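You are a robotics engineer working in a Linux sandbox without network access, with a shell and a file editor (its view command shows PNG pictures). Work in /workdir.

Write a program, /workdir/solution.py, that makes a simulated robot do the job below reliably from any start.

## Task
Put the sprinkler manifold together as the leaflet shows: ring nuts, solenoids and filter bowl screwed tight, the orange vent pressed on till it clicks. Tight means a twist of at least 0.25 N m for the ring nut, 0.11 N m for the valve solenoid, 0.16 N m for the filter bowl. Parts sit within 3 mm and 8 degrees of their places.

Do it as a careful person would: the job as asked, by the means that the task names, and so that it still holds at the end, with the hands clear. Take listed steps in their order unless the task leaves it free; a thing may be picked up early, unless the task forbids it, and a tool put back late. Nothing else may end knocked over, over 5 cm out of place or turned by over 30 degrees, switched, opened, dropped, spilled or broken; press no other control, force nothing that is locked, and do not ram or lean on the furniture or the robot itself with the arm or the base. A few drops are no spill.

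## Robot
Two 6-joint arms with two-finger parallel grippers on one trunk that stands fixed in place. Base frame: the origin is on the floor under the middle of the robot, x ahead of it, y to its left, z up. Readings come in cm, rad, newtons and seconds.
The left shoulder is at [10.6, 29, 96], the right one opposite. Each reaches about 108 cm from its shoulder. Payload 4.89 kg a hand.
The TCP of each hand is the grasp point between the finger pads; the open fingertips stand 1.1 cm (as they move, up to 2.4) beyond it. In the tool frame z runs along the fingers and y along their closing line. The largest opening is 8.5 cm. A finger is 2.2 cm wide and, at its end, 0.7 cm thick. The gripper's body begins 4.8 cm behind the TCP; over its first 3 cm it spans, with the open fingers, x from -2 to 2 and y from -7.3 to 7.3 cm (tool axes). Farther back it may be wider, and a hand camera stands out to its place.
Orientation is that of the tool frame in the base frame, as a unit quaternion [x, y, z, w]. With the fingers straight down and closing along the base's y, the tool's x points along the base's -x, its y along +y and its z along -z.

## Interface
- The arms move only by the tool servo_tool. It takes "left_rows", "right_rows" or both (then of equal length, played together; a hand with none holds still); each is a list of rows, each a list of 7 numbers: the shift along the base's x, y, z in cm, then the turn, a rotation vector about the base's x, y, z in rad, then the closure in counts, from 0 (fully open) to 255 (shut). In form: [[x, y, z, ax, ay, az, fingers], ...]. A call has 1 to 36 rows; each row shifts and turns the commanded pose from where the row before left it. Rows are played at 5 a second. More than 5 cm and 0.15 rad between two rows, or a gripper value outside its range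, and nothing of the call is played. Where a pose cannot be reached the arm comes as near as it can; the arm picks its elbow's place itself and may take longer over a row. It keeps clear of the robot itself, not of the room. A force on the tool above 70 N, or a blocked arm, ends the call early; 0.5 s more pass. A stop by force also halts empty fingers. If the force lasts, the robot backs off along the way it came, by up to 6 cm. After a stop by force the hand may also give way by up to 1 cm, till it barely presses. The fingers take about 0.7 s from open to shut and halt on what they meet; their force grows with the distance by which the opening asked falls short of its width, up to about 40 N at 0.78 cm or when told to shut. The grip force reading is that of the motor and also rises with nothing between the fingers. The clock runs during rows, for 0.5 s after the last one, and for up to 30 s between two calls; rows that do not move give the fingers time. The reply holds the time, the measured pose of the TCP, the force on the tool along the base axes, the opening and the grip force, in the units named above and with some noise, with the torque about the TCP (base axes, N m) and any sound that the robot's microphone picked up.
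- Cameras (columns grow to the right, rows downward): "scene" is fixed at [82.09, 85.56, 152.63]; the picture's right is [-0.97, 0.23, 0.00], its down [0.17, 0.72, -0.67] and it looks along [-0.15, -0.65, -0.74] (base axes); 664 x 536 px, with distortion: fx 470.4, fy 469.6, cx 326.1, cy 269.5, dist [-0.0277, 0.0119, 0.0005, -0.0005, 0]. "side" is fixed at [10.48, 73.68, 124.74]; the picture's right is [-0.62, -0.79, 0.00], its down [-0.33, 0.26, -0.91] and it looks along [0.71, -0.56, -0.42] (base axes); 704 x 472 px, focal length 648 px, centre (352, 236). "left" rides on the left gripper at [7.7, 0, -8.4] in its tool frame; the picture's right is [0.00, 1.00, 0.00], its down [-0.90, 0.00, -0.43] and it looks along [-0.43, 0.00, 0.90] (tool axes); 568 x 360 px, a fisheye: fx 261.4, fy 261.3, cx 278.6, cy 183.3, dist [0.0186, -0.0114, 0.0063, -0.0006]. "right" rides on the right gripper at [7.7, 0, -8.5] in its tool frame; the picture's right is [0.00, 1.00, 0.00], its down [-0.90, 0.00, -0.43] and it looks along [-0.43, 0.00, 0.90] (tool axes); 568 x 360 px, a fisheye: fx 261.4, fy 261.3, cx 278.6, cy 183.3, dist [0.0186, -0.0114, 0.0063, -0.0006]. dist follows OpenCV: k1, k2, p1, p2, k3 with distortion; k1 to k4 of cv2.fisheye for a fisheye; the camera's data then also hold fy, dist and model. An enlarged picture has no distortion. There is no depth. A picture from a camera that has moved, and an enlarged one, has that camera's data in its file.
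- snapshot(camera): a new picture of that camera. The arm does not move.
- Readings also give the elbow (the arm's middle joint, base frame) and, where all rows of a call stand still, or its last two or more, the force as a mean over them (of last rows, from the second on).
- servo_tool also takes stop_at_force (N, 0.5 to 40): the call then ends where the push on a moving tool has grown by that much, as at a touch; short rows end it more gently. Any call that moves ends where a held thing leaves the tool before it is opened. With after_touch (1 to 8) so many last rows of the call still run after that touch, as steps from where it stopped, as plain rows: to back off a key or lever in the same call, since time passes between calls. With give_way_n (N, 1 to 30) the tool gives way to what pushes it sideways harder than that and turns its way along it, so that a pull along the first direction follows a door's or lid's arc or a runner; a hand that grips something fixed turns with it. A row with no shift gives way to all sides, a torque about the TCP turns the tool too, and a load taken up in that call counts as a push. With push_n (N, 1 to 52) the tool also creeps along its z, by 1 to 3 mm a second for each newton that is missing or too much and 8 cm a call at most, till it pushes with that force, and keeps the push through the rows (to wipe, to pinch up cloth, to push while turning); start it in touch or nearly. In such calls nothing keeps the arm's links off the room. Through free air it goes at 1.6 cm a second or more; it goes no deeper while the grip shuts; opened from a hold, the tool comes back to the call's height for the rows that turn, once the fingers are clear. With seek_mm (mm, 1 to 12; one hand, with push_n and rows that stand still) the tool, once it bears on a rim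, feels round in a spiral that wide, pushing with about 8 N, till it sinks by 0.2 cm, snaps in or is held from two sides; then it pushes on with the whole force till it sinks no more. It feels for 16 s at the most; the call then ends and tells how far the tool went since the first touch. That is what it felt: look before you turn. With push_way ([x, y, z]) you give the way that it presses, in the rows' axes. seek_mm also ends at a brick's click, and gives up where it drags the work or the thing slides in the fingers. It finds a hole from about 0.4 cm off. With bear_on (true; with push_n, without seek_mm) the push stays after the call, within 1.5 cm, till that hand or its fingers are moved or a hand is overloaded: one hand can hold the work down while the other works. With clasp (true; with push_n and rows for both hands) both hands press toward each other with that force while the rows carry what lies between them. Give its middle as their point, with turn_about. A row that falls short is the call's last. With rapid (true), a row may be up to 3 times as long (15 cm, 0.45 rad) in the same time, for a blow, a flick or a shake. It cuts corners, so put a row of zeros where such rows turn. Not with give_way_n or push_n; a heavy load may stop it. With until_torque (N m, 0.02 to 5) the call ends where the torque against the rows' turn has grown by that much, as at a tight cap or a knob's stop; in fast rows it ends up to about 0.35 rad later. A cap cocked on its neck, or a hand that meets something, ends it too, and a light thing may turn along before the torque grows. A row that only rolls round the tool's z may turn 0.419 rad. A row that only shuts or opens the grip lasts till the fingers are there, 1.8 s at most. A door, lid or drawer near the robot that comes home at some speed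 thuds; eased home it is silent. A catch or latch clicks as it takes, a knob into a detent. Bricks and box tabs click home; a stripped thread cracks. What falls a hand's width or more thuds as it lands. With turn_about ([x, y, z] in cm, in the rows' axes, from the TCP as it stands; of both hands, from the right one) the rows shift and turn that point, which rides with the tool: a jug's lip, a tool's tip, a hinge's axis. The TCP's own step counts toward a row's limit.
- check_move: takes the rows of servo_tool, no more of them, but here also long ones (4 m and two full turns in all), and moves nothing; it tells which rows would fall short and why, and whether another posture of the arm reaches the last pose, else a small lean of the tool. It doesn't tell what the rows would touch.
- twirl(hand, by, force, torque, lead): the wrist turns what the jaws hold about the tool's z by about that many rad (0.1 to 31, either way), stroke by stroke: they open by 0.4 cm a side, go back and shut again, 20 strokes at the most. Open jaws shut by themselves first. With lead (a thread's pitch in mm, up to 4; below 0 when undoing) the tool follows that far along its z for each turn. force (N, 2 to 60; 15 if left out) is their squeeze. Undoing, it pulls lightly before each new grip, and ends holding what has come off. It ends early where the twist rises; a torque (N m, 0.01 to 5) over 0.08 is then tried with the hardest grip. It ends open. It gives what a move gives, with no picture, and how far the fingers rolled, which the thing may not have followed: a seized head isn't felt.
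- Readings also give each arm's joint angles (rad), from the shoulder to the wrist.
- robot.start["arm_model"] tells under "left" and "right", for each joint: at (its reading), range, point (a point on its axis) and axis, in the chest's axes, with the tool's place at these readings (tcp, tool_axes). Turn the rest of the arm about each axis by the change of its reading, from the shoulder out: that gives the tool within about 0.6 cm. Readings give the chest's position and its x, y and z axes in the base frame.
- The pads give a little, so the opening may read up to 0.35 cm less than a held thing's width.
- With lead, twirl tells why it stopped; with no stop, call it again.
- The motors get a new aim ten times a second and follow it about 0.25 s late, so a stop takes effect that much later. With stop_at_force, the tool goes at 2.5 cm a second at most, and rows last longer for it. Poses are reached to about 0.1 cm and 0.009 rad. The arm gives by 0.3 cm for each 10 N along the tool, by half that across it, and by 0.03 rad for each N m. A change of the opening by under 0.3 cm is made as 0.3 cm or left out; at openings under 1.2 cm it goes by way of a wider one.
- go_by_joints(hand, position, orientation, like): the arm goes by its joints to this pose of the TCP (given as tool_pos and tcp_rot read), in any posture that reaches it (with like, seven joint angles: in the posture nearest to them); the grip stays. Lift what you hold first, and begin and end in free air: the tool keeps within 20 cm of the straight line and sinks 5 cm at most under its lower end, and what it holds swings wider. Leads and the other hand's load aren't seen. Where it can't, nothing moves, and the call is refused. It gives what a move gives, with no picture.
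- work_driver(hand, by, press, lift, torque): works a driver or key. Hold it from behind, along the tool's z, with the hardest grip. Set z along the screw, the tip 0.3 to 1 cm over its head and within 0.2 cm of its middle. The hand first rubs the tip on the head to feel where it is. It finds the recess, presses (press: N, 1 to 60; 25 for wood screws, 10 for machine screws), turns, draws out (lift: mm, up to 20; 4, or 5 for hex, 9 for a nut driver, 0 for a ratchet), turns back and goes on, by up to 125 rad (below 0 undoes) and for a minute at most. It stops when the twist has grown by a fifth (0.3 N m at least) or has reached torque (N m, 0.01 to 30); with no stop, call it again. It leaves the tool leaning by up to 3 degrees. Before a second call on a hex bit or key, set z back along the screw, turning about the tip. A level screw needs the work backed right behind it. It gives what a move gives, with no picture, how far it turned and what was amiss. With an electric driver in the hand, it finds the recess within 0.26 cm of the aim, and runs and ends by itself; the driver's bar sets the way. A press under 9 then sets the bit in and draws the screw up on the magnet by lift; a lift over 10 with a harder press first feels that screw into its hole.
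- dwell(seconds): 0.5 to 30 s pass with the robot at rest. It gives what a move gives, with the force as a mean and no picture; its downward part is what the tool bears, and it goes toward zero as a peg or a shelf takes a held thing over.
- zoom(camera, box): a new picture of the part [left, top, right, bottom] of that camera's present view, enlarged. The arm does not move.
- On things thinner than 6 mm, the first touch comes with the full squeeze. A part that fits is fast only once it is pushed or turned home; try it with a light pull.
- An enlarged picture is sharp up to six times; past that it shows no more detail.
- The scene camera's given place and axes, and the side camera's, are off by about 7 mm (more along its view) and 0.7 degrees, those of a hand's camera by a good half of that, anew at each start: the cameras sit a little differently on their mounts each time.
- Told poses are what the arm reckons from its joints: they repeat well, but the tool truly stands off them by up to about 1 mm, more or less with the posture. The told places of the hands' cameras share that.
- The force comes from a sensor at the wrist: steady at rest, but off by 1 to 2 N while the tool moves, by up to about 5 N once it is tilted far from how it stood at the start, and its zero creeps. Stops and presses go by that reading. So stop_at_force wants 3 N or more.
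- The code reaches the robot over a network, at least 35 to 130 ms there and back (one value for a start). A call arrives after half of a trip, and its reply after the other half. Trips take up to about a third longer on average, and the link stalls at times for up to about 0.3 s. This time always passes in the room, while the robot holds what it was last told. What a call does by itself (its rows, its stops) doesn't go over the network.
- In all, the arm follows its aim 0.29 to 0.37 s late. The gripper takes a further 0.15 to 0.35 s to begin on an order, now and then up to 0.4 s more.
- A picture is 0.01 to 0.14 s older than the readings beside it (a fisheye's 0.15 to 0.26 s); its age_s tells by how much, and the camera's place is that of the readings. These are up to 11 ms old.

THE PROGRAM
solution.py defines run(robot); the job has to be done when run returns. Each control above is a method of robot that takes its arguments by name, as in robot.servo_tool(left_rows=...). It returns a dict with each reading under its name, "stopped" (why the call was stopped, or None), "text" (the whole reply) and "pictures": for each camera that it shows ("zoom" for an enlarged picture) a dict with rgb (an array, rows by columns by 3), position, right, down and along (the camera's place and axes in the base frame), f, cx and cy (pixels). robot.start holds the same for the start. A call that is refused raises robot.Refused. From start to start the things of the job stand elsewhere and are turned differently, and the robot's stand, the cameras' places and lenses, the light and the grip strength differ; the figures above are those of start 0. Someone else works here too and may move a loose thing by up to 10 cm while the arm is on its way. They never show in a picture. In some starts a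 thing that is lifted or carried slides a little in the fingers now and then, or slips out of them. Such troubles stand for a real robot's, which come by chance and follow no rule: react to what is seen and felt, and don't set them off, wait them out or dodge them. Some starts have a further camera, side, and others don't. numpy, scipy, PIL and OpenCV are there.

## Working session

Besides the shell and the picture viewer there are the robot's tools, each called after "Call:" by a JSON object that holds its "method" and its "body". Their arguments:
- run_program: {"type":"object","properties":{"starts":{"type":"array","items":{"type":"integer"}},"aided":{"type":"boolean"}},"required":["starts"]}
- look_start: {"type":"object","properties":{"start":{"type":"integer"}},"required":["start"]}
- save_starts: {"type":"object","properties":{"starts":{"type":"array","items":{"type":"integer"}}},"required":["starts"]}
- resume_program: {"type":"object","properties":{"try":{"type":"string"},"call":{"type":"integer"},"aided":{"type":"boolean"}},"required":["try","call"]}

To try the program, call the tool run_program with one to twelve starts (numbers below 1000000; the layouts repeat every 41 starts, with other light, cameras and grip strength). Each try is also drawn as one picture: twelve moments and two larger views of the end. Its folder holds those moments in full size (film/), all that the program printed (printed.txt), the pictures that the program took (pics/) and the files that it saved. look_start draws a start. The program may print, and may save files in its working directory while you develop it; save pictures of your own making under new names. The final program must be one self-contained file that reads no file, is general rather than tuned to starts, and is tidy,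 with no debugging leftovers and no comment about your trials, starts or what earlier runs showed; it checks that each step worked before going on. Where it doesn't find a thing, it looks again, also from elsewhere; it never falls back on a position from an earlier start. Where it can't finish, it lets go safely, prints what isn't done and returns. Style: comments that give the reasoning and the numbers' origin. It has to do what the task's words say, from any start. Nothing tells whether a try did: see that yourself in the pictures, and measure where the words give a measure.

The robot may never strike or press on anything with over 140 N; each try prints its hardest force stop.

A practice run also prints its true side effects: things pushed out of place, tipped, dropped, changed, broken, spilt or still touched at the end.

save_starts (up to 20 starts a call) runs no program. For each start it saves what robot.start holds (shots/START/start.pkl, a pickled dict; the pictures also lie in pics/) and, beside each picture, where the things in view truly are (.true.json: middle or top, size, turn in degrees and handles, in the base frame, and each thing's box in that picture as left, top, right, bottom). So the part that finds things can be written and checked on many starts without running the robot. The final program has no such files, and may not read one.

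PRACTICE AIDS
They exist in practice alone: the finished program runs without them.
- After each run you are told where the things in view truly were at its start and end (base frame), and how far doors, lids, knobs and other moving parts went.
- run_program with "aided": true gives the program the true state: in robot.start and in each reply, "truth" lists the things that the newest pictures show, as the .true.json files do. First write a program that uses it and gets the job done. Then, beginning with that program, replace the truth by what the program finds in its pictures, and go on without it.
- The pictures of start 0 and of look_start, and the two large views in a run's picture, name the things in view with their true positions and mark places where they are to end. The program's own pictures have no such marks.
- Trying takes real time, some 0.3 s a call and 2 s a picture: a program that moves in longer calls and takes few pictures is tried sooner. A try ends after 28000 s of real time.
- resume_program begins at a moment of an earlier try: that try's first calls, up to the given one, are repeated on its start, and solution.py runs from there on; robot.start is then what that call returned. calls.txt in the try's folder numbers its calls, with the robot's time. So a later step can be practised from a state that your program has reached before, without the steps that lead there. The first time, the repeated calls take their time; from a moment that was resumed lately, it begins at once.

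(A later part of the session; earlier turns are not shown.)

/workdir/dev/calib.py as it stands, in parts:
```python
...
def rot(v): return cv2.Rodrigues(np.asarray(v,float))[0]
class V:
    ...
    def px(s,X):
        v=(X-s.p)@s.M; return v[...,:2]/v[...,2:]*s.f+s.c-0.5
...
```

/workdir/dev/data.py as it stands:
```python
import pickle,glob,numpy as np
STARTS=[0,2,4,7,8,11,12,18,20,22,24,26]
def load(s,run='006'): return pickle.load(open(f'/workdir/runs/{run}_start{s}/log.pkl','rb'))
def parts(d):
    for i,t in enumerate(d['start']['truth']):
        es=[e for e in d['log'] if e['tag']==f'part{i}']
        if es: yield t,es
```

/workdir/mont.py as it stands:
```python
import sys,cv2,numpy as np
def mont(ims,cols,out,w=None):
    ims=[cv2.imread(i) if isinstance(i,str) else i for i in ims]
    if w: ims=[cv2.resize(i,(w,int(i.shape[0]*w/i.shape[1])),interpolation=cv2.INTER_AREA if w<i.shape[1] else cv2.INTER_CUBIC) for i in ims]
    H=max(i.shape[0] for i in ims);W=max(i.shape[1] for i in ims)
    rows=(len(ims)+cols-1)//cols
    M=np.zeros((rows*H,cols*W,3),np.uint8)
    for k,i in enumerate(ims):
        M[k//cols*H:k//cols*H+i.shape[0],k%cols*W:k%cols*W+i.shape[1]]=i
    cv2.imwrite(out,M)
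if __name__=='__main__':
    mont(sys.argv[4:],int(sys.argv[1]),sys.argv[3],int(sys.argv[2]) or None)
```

```bash
cd /workdir; cat > dev/geo.py <<'EOF'
import numpy as np, cv2
from scipy.optimize import least_squares
from calib import V, rot
def unit(v): v=np.asarray(v,float); return v/np.linalg.norm(v,axis=-1,keepdims=True)
def frame(a):
    a=unit(a); x=unit(np.cross([0.3,0.9,0.1],a)); return np.array([x,np.cross(a,x),a]).T
class Lathe:
    "profile runs counter-clockwise in (r,z): bottom, outside, top, inside"
    def __init__(s,prof,at=(0,0,0),axis=(0,0,1),skip=()):
        s.P=np.array(prof,float); s.o=np.array(at,float); s.F=frame(axis); s.skip=skip
    def inside(s,X,m=0.03):
        L=(X-s.o)@s.F; r=np.hypot(L[...,0],L[...,1]); z=L[...,2]
        out=np.zeros(r.shape,bool); sel=(r<s.P[:,0].max())&(z>s.P[:,1].min())&(z<s.P[:,1].max())
        if sel.any():
            lo=s.P[:,1].min()-0.1; poly=np.r_[s.P,s.P[::-1]*[-1,1]]
            im=np.zeros((int((np.ptp(s.P[:,1])+0.2)*100)+2,int(s.P[:,0].max()*100)+12),np.uint8)
            cv2.fillPoly(im,[np.round((s.P-[0,lo])*100).astype(np.int32)],1)
            im=cv2.erode(im,cv2.getStructuringElement(cv2.MORPH_ELLIPSE,(5,5)))
            out[sel]=im[((z[sel]-lo)*100+.5).astype(int),(r[sel]*100+.5).astype(int)]>0
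        return out
    def samples(s,c,step=0.2):
        "returns list of (i,j,t,ang,kind)"
        cl=(c-s.o)@s.F; out=[]; n=len(s.P); rho=np.hypot(*cl[:2]); az=np.arctan2(cl[1],cl[0])
        for i in range(n):
            r,z=s.P[i]; j=(i+1)%n; r2,z2=s.P[j]
            if r>0.05 and i not in s.skip:
                for a in np.linspace(0,2*np.pi,max(12,int(2*np.pi*r/step)),endpoint=False): out.append((i,i,0,a,0))
            if z2-z>0.15 and min(r,r2)>0.05:
                k=(r2-r)/(z2-z); cs=(r+k*(cl[2]-z))/rho
                if abs(cs)<1:
                    m=max(1,int((z2-z)/step))
                    for t in (np.arange(m)+.5)/m:
                        for sg in (-1,1): out.append((i,j,t,az+sg*np.arccos(cs),1))
        return np.array(out)
    def points(s,S):
        i,j=S[:,0].astype(int),S[:,1].astype(int); t=S[:,2:3]; a=S[:,3]
        p=s.P[i]*(1-t)+s.P[j]*t; d=s.P[j]-s.P[i]; cs,sn=np.cos(a),np.sin(a)
        X=np.c_[p[:,0]*cs,p[:,0]*sn,p[:,1]]
        T=np.where(S[:,4:]>0,np.c_[d[:,0]*cs,d[:,0]*sn,d[:,1]],np.c_[-sn,cs,0*a])
        return X@s.F.T+s.o,unit(T@s.F.T)
class Box:
    def __init__(s,lo,hi): s.lo=np.array(lo,float);s.hi=np.array(hi,float)
    def inside(s,X): return ((X>s.lo+.03)&(X<s.hi-.03)).all(-1)
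    def samples(s,c,step=0.2): return np.array([(k,t,b) for k in range(4) for b in (1,) for t in np.linspace(.03,.97,30)])
    def points(s,S):
        C=np.array([[s.lo[0],s.lo[1]],[s.hi[0],s.lo[1]],[s.hi[0],s.hi[1]],[s.lo[0],s.hi[1]]]);k=S[:,0].astype(int)
        d=C[(k+1)%4]-C[k]; return np.c_[C[k]+d*S[:,1:2],np.where(S[:,2]>0,s.hi[2],s.lo[2])],unit(np.c_[d,0*k])
STEPS=np.r_[0.06,0.1,0.15,np.arange(0.22,2,0.1),np.arange(2,8,0.25)]
def visible(solids,X,c):
    Q=X[:,None]+unit(c-X)[:,None]*STEPS[:,None]
    v=np.ones(len(X),bool)
    for s in solids: v&=~s.inside(Q).any(1)
    return v
def search(v,u,n,L):
    if not hasattr(v,'img'): v.img=cv2.GaussianBlur(np.log(v.rgb.astype(np.float32)+25),(0,0),0.8)
    t=np.c_[-n[:,1],n[:,0]]; k=np.arange(-L-1,L+1.1,0.5)
    g=u[:,None,None]+n[:,None,None]*k[:,None,None]+t[:,None,None]*np.array([-3,-1.5,0,1.5,3])[:,None]
    g=g.astype(np.float32).reshape(len(u),-1,2)
    pr=cv2.remap(v.img,g[...,0],g[...,1],cv2.INTER_LINEAR,borderMode=cv2.BORDER_REPLICATE).reshape(len(u),len(k),5,3).mean(2)
    pr=np.exp(pr); d=np.linalg.norm(pr[:,2:]-pr[:,:-2],axis=-1)/np.sqrt(pr.mean((1,2)))[:,None]/10; k=k[1:-1]
    pk=np.zeros_like(d); pk[:,1:-1]=np.where((d[:,1:-1]>=d[:,2:])&(d[:,1:-1]>d[:,:-2]),d[:,1:-1],0)
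    b=np.argmax(np.sqrt(pk)*np.exp(-0.5*(k/(0.7*L))**2),1).clip(1,len(k)-2); I=np.arange(len(u))
    den=d[I,b-1]-2*d[I,b]+d[I,b+1]
    return k[b]+0.25*(d[I,b-1]-d[I,b+1])/np.minimum(den,-1e-6),pk[I,b]
def fit(build,x0,views,ranges=(0.4,0.25,0.15,0.08),prior=None,step=0.2,draw=None,thr=0.04):
    """build(x)-> (solids, [(origin,Rot,campos,camM) per view])"""
    x=np.array(x0,float)
    for rg in ranges:
        sol,poses=build(x); M=[]
        for v,(o,F,cp,cM),so in zip(views,poses,sol if isinstance(sol[0],list) else [sol]*len(views)):
            c=(cp-o)@F; v.p,v.M=cp,cM; m=[]
            for si,s in enumerate(so):
                S=s.samples(c,step); X,T=s.points(S); ok=visible(so,X,c); W=X@F.T+o
                u=v.px(W); ok&=(u>5).all(1)&(u<np.array(v.rgb.shape[1::-1])-6).all(1)
                if ok.sum()==0: continue
                S,W,u,T=S[ok],W[ok],u[ok],T[ok]
                t=unit(v.px(W+0.01*T@F.T)-u); n=np.c_[t[:,1],-t[:,0]]
                sc=v.f/((W-cp)@cM[:,2]).mean(); k,st=search(v,u,n,max(2.5,rg*sc))
                m.append((si,S,u+n*k[:,None],n,np.minimum(1,st/0.12)*(st>thr),sc))
            M.append(m)
        def res(x):
            sol,poses=build(x); out=[]
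            for v,(o,F,cp,cM),m,so in zip(views,poses,M,sol if isinstance(sol[0],list) else [sol]*len(views)):
                v.p,v.M=cp,cM
                for si,S,e,n,w,sc in m: out.append(((v.px(so[si].points(S)[0]@F.T+o)-e)*n).sum(1)/sc)
            return np.concatenate(out)
        w0=np.concatenate([a[4] for m in M for a in m])
        for it in range(3):
            r=res(x); J=np.array([(res(x+1e-4*e)-r)/1e-4 for e in np.eye(len(x))]).T
            w=w0/(1+(r/(rg/(2+2*it)))**2)**2/0.03**2
            P=np.zeros(len(x))+1e-3 if prior is None else 1/np.array(prior)**2
            x=x-np.linalg.solve(J.T@(J*w[:,None])+np.diag(P),J.T@(w*r)+P*(x-x0))
    r=res(x); q=(w0*(np.abs(r)<0.03)).sum()/len(w0)
    if draw is not None:
        sol,poses=build(x)
        for v,(o,F,cp,cM),m,so in zip(views,poses,M,sol if isinstance(sol[0],list) else [sol]*len(views)):
            im=v.rgb[...,::-1].copy(); im=(255*(im/255.)**0.6).astype(np.uint8)
            for si,S,e,n,w,sc in m:
                u=v.px(so[si].points(S)[0]@F.T+o)
                for a,b,ww,nn in zip(u,e,w,n): cv2.circle(im,tuple(np.round(a*16).astype(int)),12,(0,255,0) if ww>0 and abs((a-b)@nn)/sc<0.025 else (255,0,255),-1,cv2.LINE_AA,4)
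            draw.append(im)
    return x,q,np.median(np.abs(r[w0>0.5]))
EOF
cat > dev/fitman.py <<'EOF'
import sys; sys.path.insert(0,'/workdir'); from geo import *; from data import *; from mont import mont
import pickle
np.set_printoptions(precision=3,suppress=True,linewidth=200)
G=dict(bx=13.5,by=7.5,bz=1.8,xf=-9,xa=0,xb=9,yp=-2.4,ys=4.3,yn=4.3,vr=2.4,vz=5.8,vi=2.0,vf=4.8,fr=2.1,fs=5.0,fn=1.6,fz=6.0,fi=1.15,pr=1.15,pz=5.6,pi=0.7,qr=1.2,qz=5.2,nr=0.72,nz=7.0,tr=1.35,tz=3.4,orr=1.05,oy=-7.4,ar=0.75,cr=1.6,c0=12.0,c1=13.5,dr=1.6,d0=-11.8,d1=-13.5)
def man(g):
    g=type('g',(),g)
    cyl=lambda r,a,b:[(0,a),(r,a),(r,b),(0,b)]
    S=[Box([-g.bx,-g.by,0],[g.bx,g.by,g.bz])]
    for x in (g.xa,g.xb):
        S+=[Lathe([(0,g.bz),(g.vr,g.bz),(g.vr,g.vz),(g.vi,g.vz),(g.vi,g.vf),(0,g.vf)],(x,g.yp,0)),
            Lathe([(0,g.bz),(g.pr,g.bz),(g.pr,g.pz),(g.pi,g.pz),(g.pi,4),(0,4)],(x,g.ys,0),skip=(4,)),
            Lathe(cyl(g.orr,g.oy,g.yp),(x,0,g.tz),(0,1,0))]
    S+=[Lathe([(0,g.bz),(g.fr,g.bz),(g.fr,g.fs),(g.fn,g.fs),(g.fn,g.fz),(g.fi,g.fz),(g.fi,4),(0,4)],(g.xf,g.yp,0),skip=(6,)),
        Lathe([(0,g.bz),(g.qr,g.bz),(g.qr,g.qz),(g.nr,g.qz),(g.nr,g.nz-0.15),(g.nr-0.15,g.nz),(0,g.nz)],(g.xf,g.yn,0)),
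        Lathe([(0,g.d1),(g.dr,g.d1),(g.dr,g.d0),(g.tr,g.d0),(g.tr,g.c0),(g.cr,g.c0),(g.cr,g.c1),(0,g.c1)],(0,g.yp,g.tz),(1,0,0))]
    S+=[Lathe(cyl(g.ar,g.yp,g.ys),(x,0,g.tz),(0,1,0),skip=(1,2)) for x in (g.xf,g.xa,g.xb)]
    return S
if __name__=='__main__':
    from calib import calibrate
    try: G.update(pickle.load(open('tmp/G.pkl','rb')))
    except: pass
    out=[]
    for s in map(int,sys.argv[1:]):
        d=load(s); t=d['start']['truth'][0]
        pics=[e['pic'] for e in d['log'] if e['tag']=='cal' and e['side']=='left']; vs=[V(p) for p in pics]
        K=list(G)
        def build(x):
            g=dict(zip(K,x[10:])) if len(x)>10 else G
            return man(g),[(np.r_[x[:2],x[2]],rot([0,0,x[3]]),v.p0+v.M0@x[4:7],v.M0@rot(x[7:10])) for v in vs]
        x0=np.r_[t['centre'][:2],74,np.radians(t['yaw']),np.zeros(6)]
        pr=[.1,.1,.005,.02,.5,.5,.5,.01,.01,.01]
        x,q,m=fit(build,x0,vs,(0.8,0.6,0.4,0.3,0.2),pr,step=0.3)
        dr=[]
        x,q,m=fit(build,np.r_[x,list(G.values())],vs,(0.3,0.2,0.15,0.1,0.07),pr+[0.2]*len(K),step=0.25,draw=dr)
        print(s,x[:10]-x0,q,m); out.append(x[10:])
    out=np.array(out); print({k:(round(float(a),2),round(float(b),2)) for k,a,b in zip(K,np.median(out,0),out.std(0))})
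    pickle.dump(dict(zip(K,np.median(out,0))),open('tmp/G.pkl','wb'))
    mont(dr[:6],3,'tmp/m.png')
EOF
rm -f tmp/G.pkl; time python3 dev/fitman.py 0 2 4; python3 dev/fitman.py 7 8 11 12 0
```

```text
0 [-0.047 -0.222  0.012  0.017 -0.109 -0.106  0.837  0.002  0.009 -0.014] 0.50301075 0.027122401556751975
2 [ 0.146 -0.008 -0.004  0.001 -0.087 -0.134 -0.291  0.003  0.001  0.   ] 0.5238905 0.023646112989264122
4 [-0.001  0.102 -0.007  0.024 -0.365  0.122 -0.186 -0.002  0.019 -0.004] 0.42341933 0.033051302313005466
{'bx': (13.44, 0.11), 'by': (7.46, 0.08), 'bz': (1.94, 0.08), 'xf': (-8.98, 0.09), 'xa': (0.0, 0.02), 'xb': (8.99, 0.06), 'yp': (-2.38, 0.04), 'ys': (4.22, 0.01), 'yn': (4.22, 0.02), 'vr': (2.39, 0.02), 'vz': (5.99, 0.05), 'vi': (1.99, 0.02), 'vf': (4.9, 0.05), 'fr': (1.99, 0.01), 'fs': (4.95, 0.07), 'fn': (1.66, 0.01), 'fz': (6.02, 0.06), 'fi': (1.15, 0.01), 'pr': (1.19, 0.0), 'pz': (5.83, 0.06), 'pi': (0.74, 0.02), 'qr': (1.19, 0.01), 'qz': (5.02, 0.04), 'nr': (0.74, 0.01), 'nz': (6.89, 0.07), 'tr': (1.29, 0.01), 'tz': (3.28, 0.07), 'orr': (1.08, 0.01), 'oy': (-7.26, 0.17), 'ar': (0.79, 0.0), 'cr': (1.56, 0.01), 'c0': (11.98, 0.13), 'c1': (13.35, 0.16), 'dr': (1.58, 0.03), 'd0': (-11.7, 0.1), 'd1': (-13.35, 0.14)}
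7 [ 0.233  0.052 -0.026  0.     0.115 -0.255  0.699  0.001  0.002  0.005] 0.5128079 0.026552331913248413
8 [ 0.099 -0.118 -0.008 -0.018  0.063 -0.358  0.066  0.002 -0.011  0.013] 0.44851765 0.031749924160066785
11 [-0.021 -0.081  0.022  0.006 -0.106 -0.09   0.509 -0.005  0.003 -0.005] 0.5297099 0.024822949818377602
12 [-0.039 -0.04  -0.036 -0.013  0.553 -0.157  0.06  -0.009  0.001  0.008] 0.47891167 0.028623210413286655
0 [-0.028 -0.221  0.01   0.016 -0.104 -0.135  0.922  0.002  0.009 -0.013] 0.5027601 0.02706149377676449
{'bx': (13.45, 0.13), 'by': (7.47, 0.08), 'bz': (1.88, 0.1), 'xf': (-9.01, 0.09), 'xa': (0.0, 0.01), 'xb': (9.03, 0.08), 'yp': (-2.39, 0.04), 'ys': (4.23, 0.05), 'yn': (4.22, 0.04), 'vr': (2.39, 0.03), 'vz': (5.99, 0.05), 'vi': (1.99, 0.04), 'vf': (4.9, 0.11), 'fr': (1.99, 0.02), 'fs': (4.93, 0.09), 'fn': (1.67, 0.02), 'fz': (6.01, 0.1), 'fi': (1.18, 0.05), 'pr': (1.19, 0.01), 'pz': (5.8, 0.07), 'pi': (0.75, 0.04), 'qr': (1.19, 0.01), 'qz': (4.93, 0.09), 'nr': (0.73, 0.01), 'nz': (6.88, 0.08), 'tr': (1.3, 0.01), 'tz': (3.26, 0.09), 'orr': (1.08, 0.01), 'oy': (-7.13, 0.08), 'ar': (0.79, 0.01), 'cr': (1.58, 0.02), 'c0': (11.99, 0.12), 'c1': (13.36, 0.11), 'dr': (1.57, 0.02), 'd0': (-11.7, 0.08), 'd1': (-13.29, 0.12)}
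real	0m24.052s
user	0m28.700s
sys	0m0.132s
```

View /workdir/tmp/m.png

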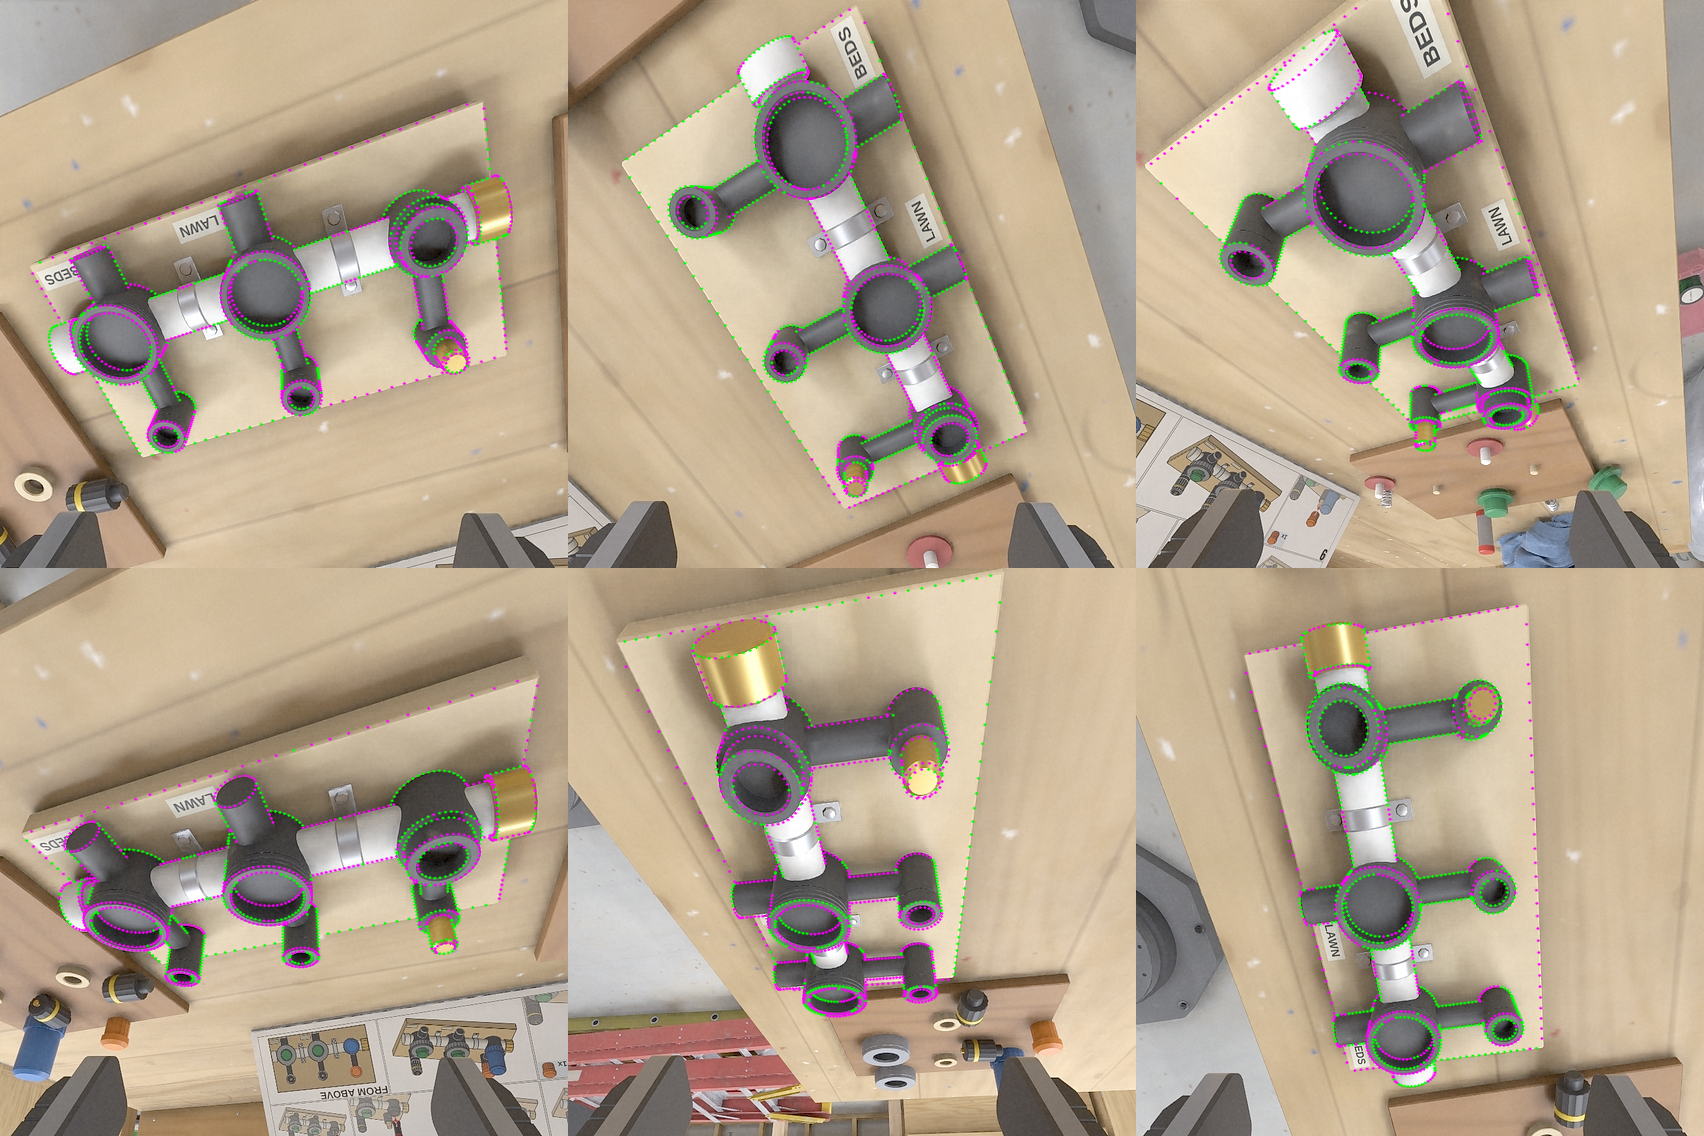

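```bash
cd /workdir; cat > dev/fitman2.py <<'EOF'
from fitman import *
G.update(dict(bx=13.5,by=7.5,bz=1.8,xf=-9,xa=0,xb=9,yp=-2.4,ys=4.2,yn=4.2,vr=2.4,vz=6.0,vi=2.0,vf=4.9,fr=2.0,fs=5.0,fn=1.67,fz=6.0,fi=1.15,pr=1.2,pz=5.8,pi=0.75,qr=1.2,qz=5.0,nr=0.75,nz=6.95,tr=1.3,tz=3.3,orr=1.1,oy=-7.1,ar=0.8,cr=1.6,c0=12.0,c1=13.4,dr=1.6,d0=-11.7,d1=-13.3))
out=[]
for s in map(int,sys.argv[1:]):
    d=load(s); t=d['start']['truth'][0]
    es=[e for e in d['log'] if e['tag']=='cal' and e['side']=='left']; vs=[V(e['pic']) for e in es]
    o=np.r_[t['centre'][:2],74];F=rot([0,0,np.radians(t['yaw'])]); sol=man(G); X=[]
    for v in vs:
        x,q,m=fit(lambda x:(sol,[(o,F,v.p0+v.M0@x[:3],v.M0@rot(x[3:]))]),np.zeros(6),[v],(0.8,0.6,0.4,0.3,0.2,0.1,0.07),[.5]*3+[.02]*3,step=0.3)
        X.append(x); print(s,'cam',x[:3],x[3:]*1e3,'world',v.M0@x[:3],v.M0@x[3:]*1e3,q.round(2),m.round(3))
    K=[k for k in G if k not in('xf','xa','yp','bx','vz')]
    f0=[v.f for v in vs]; c0=[v.c.copy() for v in vs]
    def build(x):
        g=dict(G); g.update(zip(K,x[6*len(vs)+3:]))
        for v,f,c in zip(vs,f0,c0): v.f=f*(1+x[6*len(vs)]); v.c=c+f*x[6*len(vs)+1:6*len(vs)+3]
        return man(g),[(o,F,v.p0+v.M0@y[:3],v.M0@rot(y[3:])) for v,y in zip(vs,x[:6*len(vs)].reshape(-1,6))]
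    dr=[]
    x,q,m=fit(build,np.r_[np.ravel(X),0,0,0,[G[k] for k in K]],vs,(0.2,0.15,0.1,0.07),([.5]*3+[.02]*3)*len(vs)+[0.02]*3+[0.2]*len(K),step=0.25,draw=dr)
    print(x[:6*len(vs)].reshape(-1,6)*[1,1,1,1e3,1e3,1e3]); print('f,c',x[6*len(vs):6*len(vs)+3]*1e3,q,m); out.append(x[6*len(vs)+3:])
out=np.array(out); print({k:(round(float(a),2),round(float(b),2)) for k,a,b in zip(K,np.median(out,0),out.std(0))})
mont(dr[:6],3,'tmp/m.png')
EOF
time python3 dev/fitman2.py 0 4 12
```

```text
0 cam [0.397 0.004 0.348] [ 5.536 -2.231 -3.993] world [ 0.306  0.316 -0.293] [-1.957  6.528  2.263] 0.52 0.024
0 cam [0.324 0.139 0.474] [ 0.675 -5.453  0.782] world [-0.126  0.443 -0.369] [-2.774 -3.712 -3.053] 0.59 0.022
0 cam [0.323 0.06  0.69 ] [ 3.379 -4.509 -5.756] world [ 0.011  0.691 -0.327] [-6.468 -4.759 -0.632] 0.43 0.034
0 cam [ 0.316 -0.032  0.405] [ 6.102 -1.782 -4.485] world [ 0.42   0.19  -0.229] [-2.54   7.319  0.708] 0.44 0.034
0 cam [ 0.111 -0.029  0.285] [ 5.44  -2.013 -2.496] world [ 0.075 -0.238 -0.179] [ 5.869  2.304 -0.337] 0.49 0.029
0 cam [ 0.113 -0.254  0.366] [ 1.289 -3.432 -2.259] world [ 0.124  0.052 -0.439] [1.917 3.815 0.56 ] 0.62 0.018
[[ 0.428 -0.223  0.506  3.688 -2.921 -3.728]
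 [ 0.403  0.002  0.66   1.489 -7.377 -0.543]
 [ 0.341  0.051  0.798  8.608 -4.228 -5.108]
 [ 0.341 -0.21   0.488  5.899 -2.325 -4.795]
 [ 0.097 -0.211  0.381  3.794 -1.661 -1.269]
 [ 0.047 -0.368  0.545  2.395 -1.153 -0.873]]
f,c [-1.879  0.57  -3.427] 0.6049851 0.01941489970467454
4 cam [-0.003  0.285 -0.225] [2.079 2.145 9.147] world [ 0.115 -0.047  0.341] [ 6.914 -0.479 -6.674] 0.56 0.023
4 cam [-0.139  0.093 -0.288] [-4.386 -0.139 21.537] world [ 0.098 -0.106  0.3  ] [  8.489   5.606 -19.484] 0.58 0.021
4 cam [ 0.007  0.269 -0.09 ] [ 4.946 -0.787 13.522] world [0.031 0.065 0.274] [ 1.428 11.877 -8.051] 0.44 0.033
4 cam [-0.014  0.278 -0.074] [-0.43  -2.07   8.353] world [ 0.064 -0.042  0.278] [ 5.623 -2.623 -5.978] 0.46 0.032
4 cam [ 0.245  0.276 -0.069] [-2.488 -3.923  4.006] world [ 0.221 -0.139  0.27 ] [-2.66  -0.71  -5.482] 0.46 0.032
4 cam [ 0.187  0.041 -0.163] [-10.263  -2.52   11.886] world [ 0.191 -0.005  0.164] [-10.667  -0.742 -11.774] 0.6 0.02
[[-0.011  0.184 -0.119  0.907  3.542  9.317]
 [-0.01  -0.012 -0.177 -5.645 -3.037 20.316]
 [ 0.078  0.245 -0.061  5.952 -1.311 12.787]
 [-0.011  0.143 -0.027 -2.918 -1.133  9.017]
 [ 0.173  0.239 -0.013 -1.871 -0.953  7.732]
 [ 0.109  0.042 -0.041 -8.138  1.226 13.354]]
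f,c [-2.141  1.288 -1.37 ] 0.5881701 0.018305569082531444
12 cam [0.419 0.103 0.231] [-3.016  8.313 -0.608] world [ 0.338  0.323 -0.145] [ 5.351 -5.114  4.877] 0.55 0.023
12 cam [0.275 0.031 0.122] [-5.124 11.167 -1.798] world [-0.198  0.207 -0.098] [9.078 5.511 6.434] 0.55 0.022
12 cam [0.331 0.046 0.311] [-4.833 10.404  0.884] world [-0.15   0.408 -0.138] [7.545 3.38  8.002] 0.46 0.03
12 cam [ 0.335 -0.035  0.165] [-5.034  9.995  0.128] world [ 0.232  0.272 -0.112] [ 3.057 -6.472  8.604] 0.37 0.036
12 cam [ 0.185 -0.355  0.064] [-19.946   1.488   2.323] world [ 0.206  0.107 -0.332] [-20.121   0.763   0.041] 0.17 0.056
12 cam [-0.445  0.089  0.137] [ 2.202 24.544 -2.842] world [-0.462 -0.059 -0.085] [ -1.559 -20.919  13.241] 0.2 0.051
[[  0.442  -0.023   0.469  -2.64    9.078  -1.195]
 [  0.395  -0.098   0.408  -4.838   8.617  -2.448]
 [  0.419   0.045   0.521   0.188   8.766  -1.301]
 [  0.399  -0.093   0.435  -2.174   9.578  -1.717]
 [  0.103  -0.369   0.232 -15.986   5.928   5.917]
 [ -0.517   0.027   0.4     4.734  28.095  -2.072]]
f,c [-5.902  1.157 -3.032] 0.45009136 0.024399184771210572
{'by': (7.49, 0.01), 'bz': (1.73, 0.02), 'xb': (9.0, 0.01), 'ys': (4.19, 0.02), 'yn': (4.2, 0.01), 'vr': (2.37, 0.01), 'vi': (2.0, 0.02), 'vf': (4.85, 0.04), 'fr': (1.99, 0.0), 'fs': (4.81, 0.04), 'fn': (1.68, 0.02), 'fz': (5.96, 0.04), 'fi': (1.15, 0.01), 'pr': (1.2, 0.01), 'pz': (5.76, 0.02), 'pi': (0.74, 0.02), 'qr': (1.2, 0.0), 'qz': (4.82, 0.03), 'nr': (0.74, 0.0), 'nz': (6.79, 0.02), 'tr': (1.3, 0.0), 'tz': (3.2, 0.02), 'orr': (1.09, 0.01), 'oy': (-7.13, 0.03), 'ar': (0.79, 0.01), 'cr': (1.59, 0.01), 'c0': (11.93, 0.02), 'c1': (13.35, 0.02), 'dr': (1.58, 0.01), 'd0': (-11.72, 0.01), 'd1': (-13.29, 0.0)}
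real	0m24.964s
user	0m28.737s
sys	0m0.108s
```

```bash
cd /workdir; cat > dev/fitman3.py <<'EOF'
from fitman import *
G.update(dict(bx=13.5,by=7.5,bz=1.8,xf=-9,xa=0,xb=9,yp=-2.4,ys=4.2,yn=4.2,vr=2.4,vz=6.0,vi=2.0,vf=4.9,fr=2.0,fs=4.8,fn=1.7,fz=6.0,fi=1.15,pr=1.2,pz=5.8,pi=0.75,qr=1.2,qz=4.8,nr=0.75,nz=6.8,tr=1.3,tz=3.2,orr=1.1,oy=-7.1,ar=0.8,cr=1.6,c0=12.0,c1=13.4,dr=1.6,d0=-11.7,d1=-13.3))
d=load(4); t=d['start']['truth'][0]
es=[e for e in d['log'] if e['tag']=='cal' and e['side']=='left']; vs=[V(e['pic']) for e in es]
o=np.r_[t['centre'][:2],74];F=rot([0,0,np.radians(t['yaw'])]); sol=man(G); X=[]
v=vs[3]; dr=[]
x=np.zeros(6)
for k in range(3):
  x,q,m=fit(lambda x:(sol,[(o,F,v.p0+v.M0@x[:3],v.M0@rot(x[3:]))]),x,[v],(0.8,0.6,0.4,0.3,0.2,0.1,0.07)[2*k:],[.5]*3+[.02]*3,step=0.3,draw=dr)
  print(x,q,m)
im=cv2.resize((255*(v.rgb[...,::-1]/255.)**0.6).astype(np.uint8),None,fx=3,fy=3,interpolation=cv2.INTER_CUBIC)
c=(v.p-o)@F
for s in sol:
    X,T=s.points(s.samples(c,0.2)); X=X[visible(sol,X,c)]
    for u in v.px(X@F.T+o): cv2.circle(im,tuple(np.round((u*3+1)*16).astype(int)),20,(0,255,0),-1,cv2.LINE_AA,4)
cv2.imwrite('tmp/m.png',im[300:1400])
EOF
time python3 dev/fitman3.py
```

```text
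[-0.084  0.087 -0.106 -0.006  0.     0.009] 0.52947384 0.023828840577056448
[-0.085  0.084 -0.106 -0.006  0.     0.009] 0.5273195 0.02434861089517675
[-0.087  0.084 -0.107 -0.006  0.     0.009] 0.5232196 0.024332204258428886
real	0m1.407s
user	0m1.493s
sys	0m0.064s
```

View /workdir/tmp/m.png

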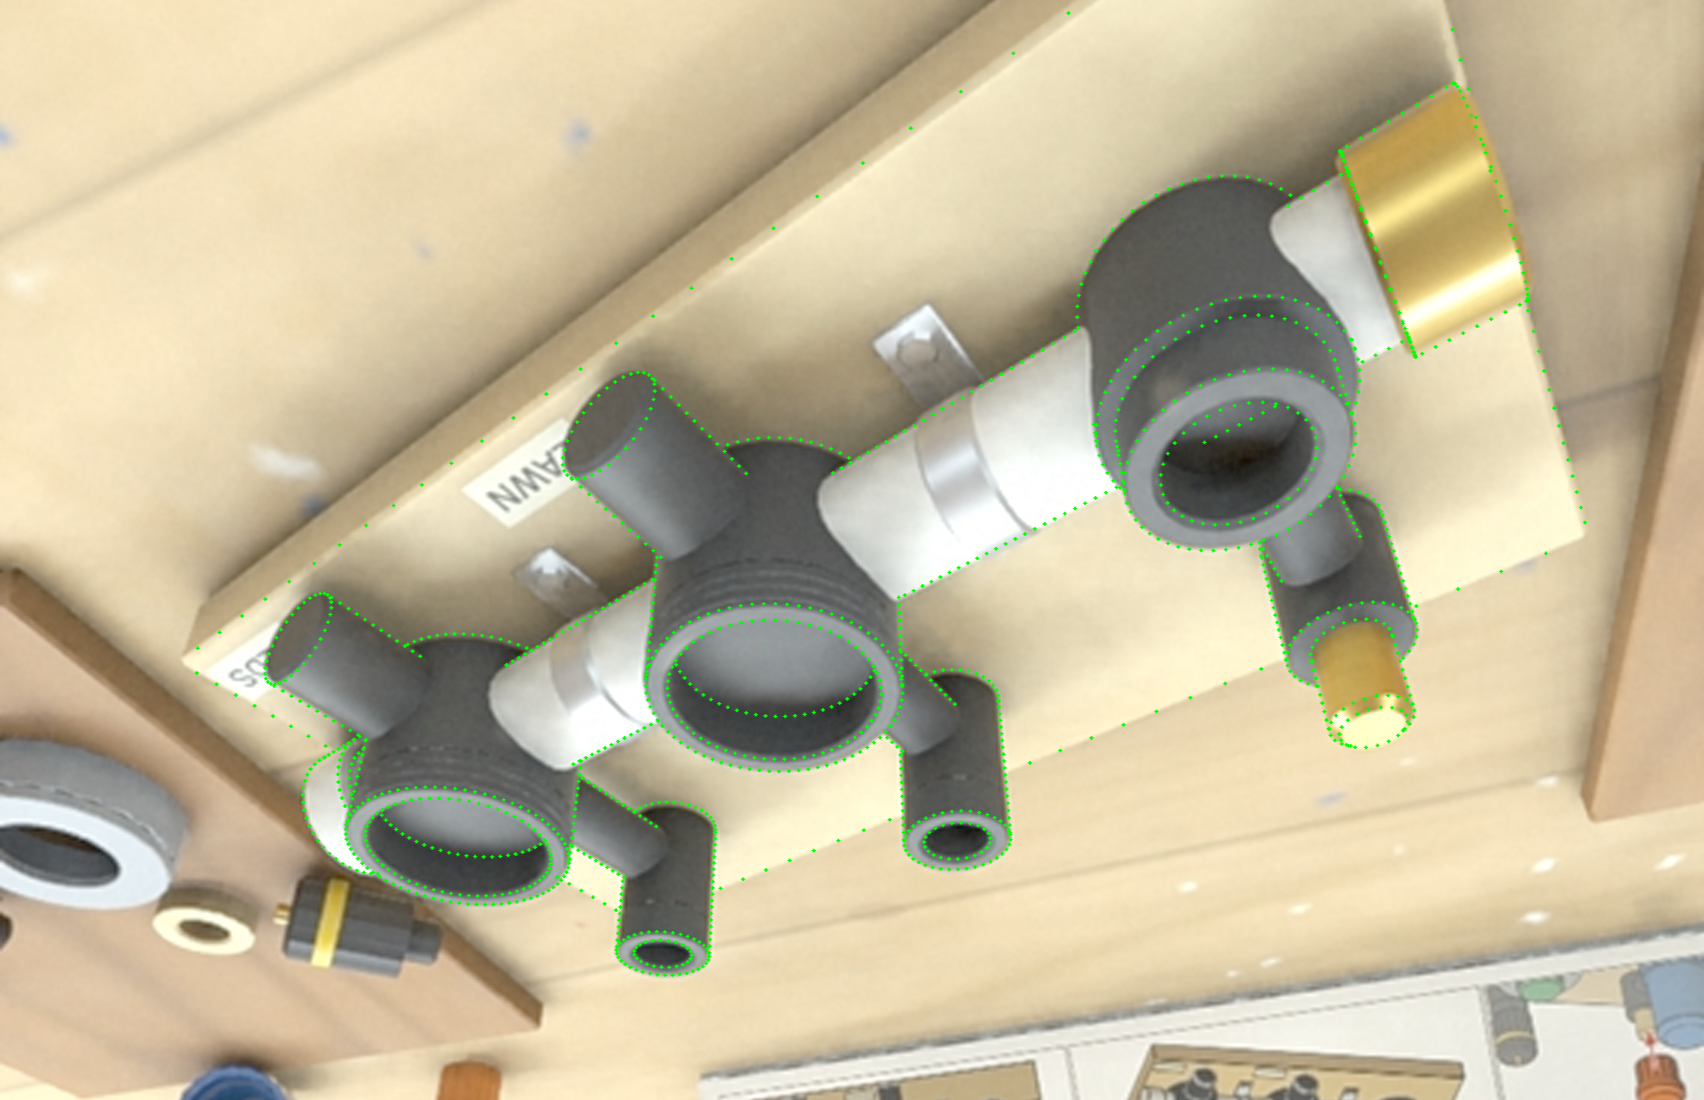

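```bash
cd /workdir; python3 - <<'EOF'
s=open('dev/geo.py').read()
s=s.replace("v.img=cv2.GaussianBlur(np.log(v.rgb.astype(np.float32)+25),(0,0),0.8)","v.img=cv2.GaussianBlur((v.rgb.astype(np.float32)/255)**GAM[0],(0,0),0.8)")
s=s.replace("pr=np.exp(pr); d=np.linalg.norm(pr[:,2:]-pr[:,:-2],axis=-1)/np.sqrt(pr.mean((1,2)))[:,None]/10; k=k[1:-1]","d=np.linalg.norm(pr[:,2:]-pr[:,:-2],axis=-1)/(pr.mean((1,2))[:,None]+0.01)**0.75*2/GAM[0]*1.6; k=k[1:-1]")
s=s.replace("def search(","GAM=[2.2]\ndef search(")
open('dev/geo.py','w').write(s)
EOF
cat > dev/fitman2.py <<'EOF'
from fitman import *
import geo
G.update(dict(bx=13.5,by=7.5,bz=1.8,xf=-9,xa=0,xb=9,yp=-2.4,ys=4.2,yn=4.2,vr=2.4,vz=6.0,vi=2.0,vf=4.9,fr=2.0,fs=4.8,fn=1.7,fz=6.0,fi=1.15,pr=1.2,pz=5.8,pi=0.75,qr=1.2,qz=4.8,nr=0.75,nz=6.8,tr=1.3,tz=3.2,orr=1.1,oy=-7.1,ar=0.8,cr=1.6,c0=12.0,c1=13.4,dr=1.6,d0=-11.7,d1=-13.3))
if __name__=='__main__':
  out=[]; geo.GAM[0]=float(sys.argv[1])
  for s in map(int,sys.argv[2:]):
    d=load(s); t=d['start']['truth'][0]
    es=[e for e in d['log'] if e['tag']=='cal' and e['side']=='left']; vs=[V(e['pic']) for e in es]; n=len(vs)
    sol=man(G); x0=np.r_[t['centre'][:2],74,np.radians(t['yaw']),np.zeros(6)]
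    K=[k for k in G if k not in('xf','xa','yp','bx','vz')]
    def build(x):
        Y=x[10:10+6*n].reshape(-1,6) if len(x)>10 else np.zeros((n,6))
        g=dict(G); g.update(zip(K,x[10+6*n:]))
        return (man(g) if len(x)>10+6*n else sol),[(x[:3],rot([0,0,x[3]]),v.p0+v.M0@x[4:7]+y[:3],rot(y[3:])@v.M0@rot(x[7:10])) for v,y in zip(vs,Y)]
    pr=[1,1,1,.1,.5,.5,.5,.01,.01,.01]
    x,q,m=fit(build,x0,vs,(1.0,0.8,0.6,0.4,0.3,0.2,0.15),pr,step=0.3); print(s,x-x0,q,m)
    pr+=([.03]*3+[.001]*3)*n
    x,q,m=fit(build,np.r_[x,np.zeros(6*n)],vs,(0.3,0.2,0.15,0.1),pr,step=0.3); print(s,x[:10]-x0,q,m)
    x,q,m=fit(build,np.r_[x,[G[k] for k in K]],vs,(0.15,0.1,0.07),pr+[0.2]*len(K),step=0.25); print(s,x[:10]-x0,q,m)
    print(x[10:10+6*n].reshape(-1,6)*[1,1,1,1e3,1e3,1e3]); out.append(x[10+6*n:])
  out=np.array(out); print({k:(round(float(a),2),round(float(b),2)) for k,a,b in zip(K,np.median(out,0),out.std(0))})
EOF
time python3 dev/fitman2.py 2.2 0 4 12;  python3 dev/fitman2.py 1 4
```

```text
0 [ 0.023 -0.222  0.066  0.014 -0.01  -0.02   0.44   0.002  0.006 -0.014] 0.42944393 0.035042139568084496
0 [ 0.029 -0.236 -0.037  0.005  0.094 -0.092  0.517  0.002  0.    -0.007] 0.5568809 0.023448708011730404
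0 [ 0.03  -0.248  0.012  0.003  0.141 -0.107  0.53   0.002 -0.002 -0.005] 0.63046974 0.016758180626510123
[[-0.008  0.024  0.032 -0.385 -0.406  1.535]
 [-0.008  0.003  0.023  0.39  -0.761 -3.598]
 [ 0.027  0.026 -0.013 -2.562  0.217  0.362]
 [-0.037 -0.034 -0.055 -0.899  1.176  1.417]
 [ 0.016 -0.005  0.047 -0.921 -0.857  0.523]
 [ 0.008 -0.014 -0.035 -1.246 -0.116 -0.714]]
4 [-0.003  0.141 -0.076  0.024 -0.333  0.036 -0.064 -0.004  0.018 -0.005] 0.37296712 0.03925603588701953
4 [-0.006  0.092 -0.167  0.012 -0.112 -0.003 -0.035 -0.004  0.008  0.004] 0.5415422 0.02423656393283311
4 [-0.     0.071 -0.165  0.008 -0.049 -0.033  0.004 -0.004  0.004  0.007] 0.62059116 0.01783364773466655
[[-0.02   0.034  0.039 -0.01   0.876  4.162]
 [ 0.015  0.     0.033  0.771 -1.507 -7.911]
 [ 0.017  0.045 -0.024 -3.75   2.126 -0.376]
 [-0.056 -0.052 -0.02  -1.327  0.122  1.106]
 [ 0.006 -0.004  0.026 -0.239  0.456  2.234]
 [ 0.039 -0.023 -0.053 -3.077  0.     0.082]]
12 [-0.057 -0.03  -0.129 -0.01   0.529 -0.126  0.346 -0.005  0.002  0.005] 0.4017991 0.03658837298259596
12 [-0.055 -0.014 -0.136 -0.004  0.439 -0.109  0.358 -0.004  0.006  0.002] 0.5032643 0.027478509936303082
12 [-0.048 -0.019 -0.09  -0.003  0.433 -0.12   0.375 -0.005  0.007  0.001] 0.5919022 0.020267221386895004
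[[ 0.014 -0.011  0.016  0.216 -0.539 -1.302]
 [ 0.003 -0.014  0.048  0.443 -0.443  0.61 ]
 [-0.003  0.021  0.012 -0.318 -0.009  0.418]
 [-0.029 -0.002 -0.03  -0.407 -0.232 -0.459]
 [ 0.024 -0.01   0.043 -0.035 -1.063 -0.354]
 [-0.008  0.017 -0.088  1.012  0.159  1.389]]
{'by': (7.49, 0.01), 'bz': (1.73, 0.02), 'xb': (9.0, 0.0), 'ys': (4.19, 0.01), 'yn': (4.2, 0.01), 'vr': (2.36, 0.0), 'vi': (2.04, 0.0), 'vf': (4.78, 0.01), 'fr': (1.99, 0.0), 'fs': (4.79, 0.01), 'fn': (1.69, 0.0), 'fz': (5.94, 0.0), 'fi': (1.14, 0.0), 'pr': (1.2, 0.0), 'pz': (5.76, 0.01), 'pi': (0.8, 0.02), 'qr': (1.19, 0.0), 'qz': (4.78, 0.01), 'nr': (0.74, 0.0), 'nz': (6.76, 0.01), 'tr': (1.3, 0.0), 'tz': (3.15, 0.01), 'orr': (1.09, 0.01), 'oy': (-7.11, 0.01), 'ar': (0.79, 0.0), 'cr': (1.58, 0.01), 'c0': (11.94, 0.03), 'c1': (13.38, 0.01), 'dr': (1.59, 0.01), 'd0': (-11.72, 0.0), 'd1': (-13.28, 0.0)}
4 [-0.009  0.141 -0.075  0.025 -0.346  0.049 -0.071 -0.004  0.019 -0.006] 0.38956714 0.03971906731428963
4 [-0.014  0.095 -0.182  0.012 -0.127 -0.011 -0.026 -0.004  0.008  0.004] 0.5519101 0.026006982072468262
4 [ 0.002  0.078 -0.187  0.011 -0.115 -0.018  0.007 -0.004  0.007  0.005] 0.616996 0.019381203261380257
[[-0.025  0.03   0.045 -0.013  0.775  4.363]
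 [ 0.021  0.003  0.033  0.741 -1.534 -7.661]
 [ 0.014  0.044 -0.028 -3.361  2.146 -0.47 ]
 [-0.055 -0.047 -0.024 -1.252 -0.133  1.082]
 [ 0.011 -0.01   0.03   0.24   0.375  2.031]
 [ 0.035 -0.02  -0.056 -2.918  0.107  0.124]]
{'by': (7.52, 0.0), 'bz': (1.76, 0.0), 'xb': (9.0, 0.0), 'ys': (4.19, 0.0), 'yn': (4.19, 0.0), 'vr': (2.37, 0.0), 'vi': (1.99, 0.0), 'vf': (4.87, 0.0), 'fr': (1.98, 0.0), 'fs': (4.84, 0.0), 'fn': (1.69, 0.0), 'fz': (5.97, 0.0), 'fi': (1.14, 0.0), 'pr': (1.19, 0.0), 'pz': (5.8, 0.0), 'pi': (0.73, 0.0), 'qr': (1.19, 0.0), 'qz': (4.81, 0.0), 'nr': (0.75, 0.0), 'nz': (6.8, 0.0), 'tr': (1.31, 0.0), 'tz': (3.18, 0.0), 'orr': (1.08, 0.0), 'oy': (-7.12, 0.0), 'ar': (0.79, 0.0), 'cr': (1.6, 0.0), 'c0': (11.93, 0.0), 'c1': (13.37, 0.0), 'dr': (1.59, 0.0), 'd0': (-11.72, 0.0), 'd1': (-13.29, 0.0)}
real	0m36.881s
user	0m43.416s
sys	0m0.112s
```

```bash
cd /workdir; python3 - <<'EOF'
import sys; sys.path.insert(0,'dev')
from data import *
from mont import mont
import cv2
def get(s,i,k): 
    return list(parts(load(s)))[i][1][k]['pic']['rgb'][...,::-1].copy()
ims=[get(2,5,0),get(7,0,1),get(0,1,0),get(11,6,0),get(2,8,0),get(2,11,0),get(8,12,0),get(12,12,1),get(2,7,0),get(11,8,0),get(0,6,1),get(0,4,1)]
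ims=[(255*(i[60:508,60:508]/255.)**0.75).astype('uint8') for i in ims]
mont(ims,4,'tmp/m.png',430)
EOF
```

```text
(no output)
```

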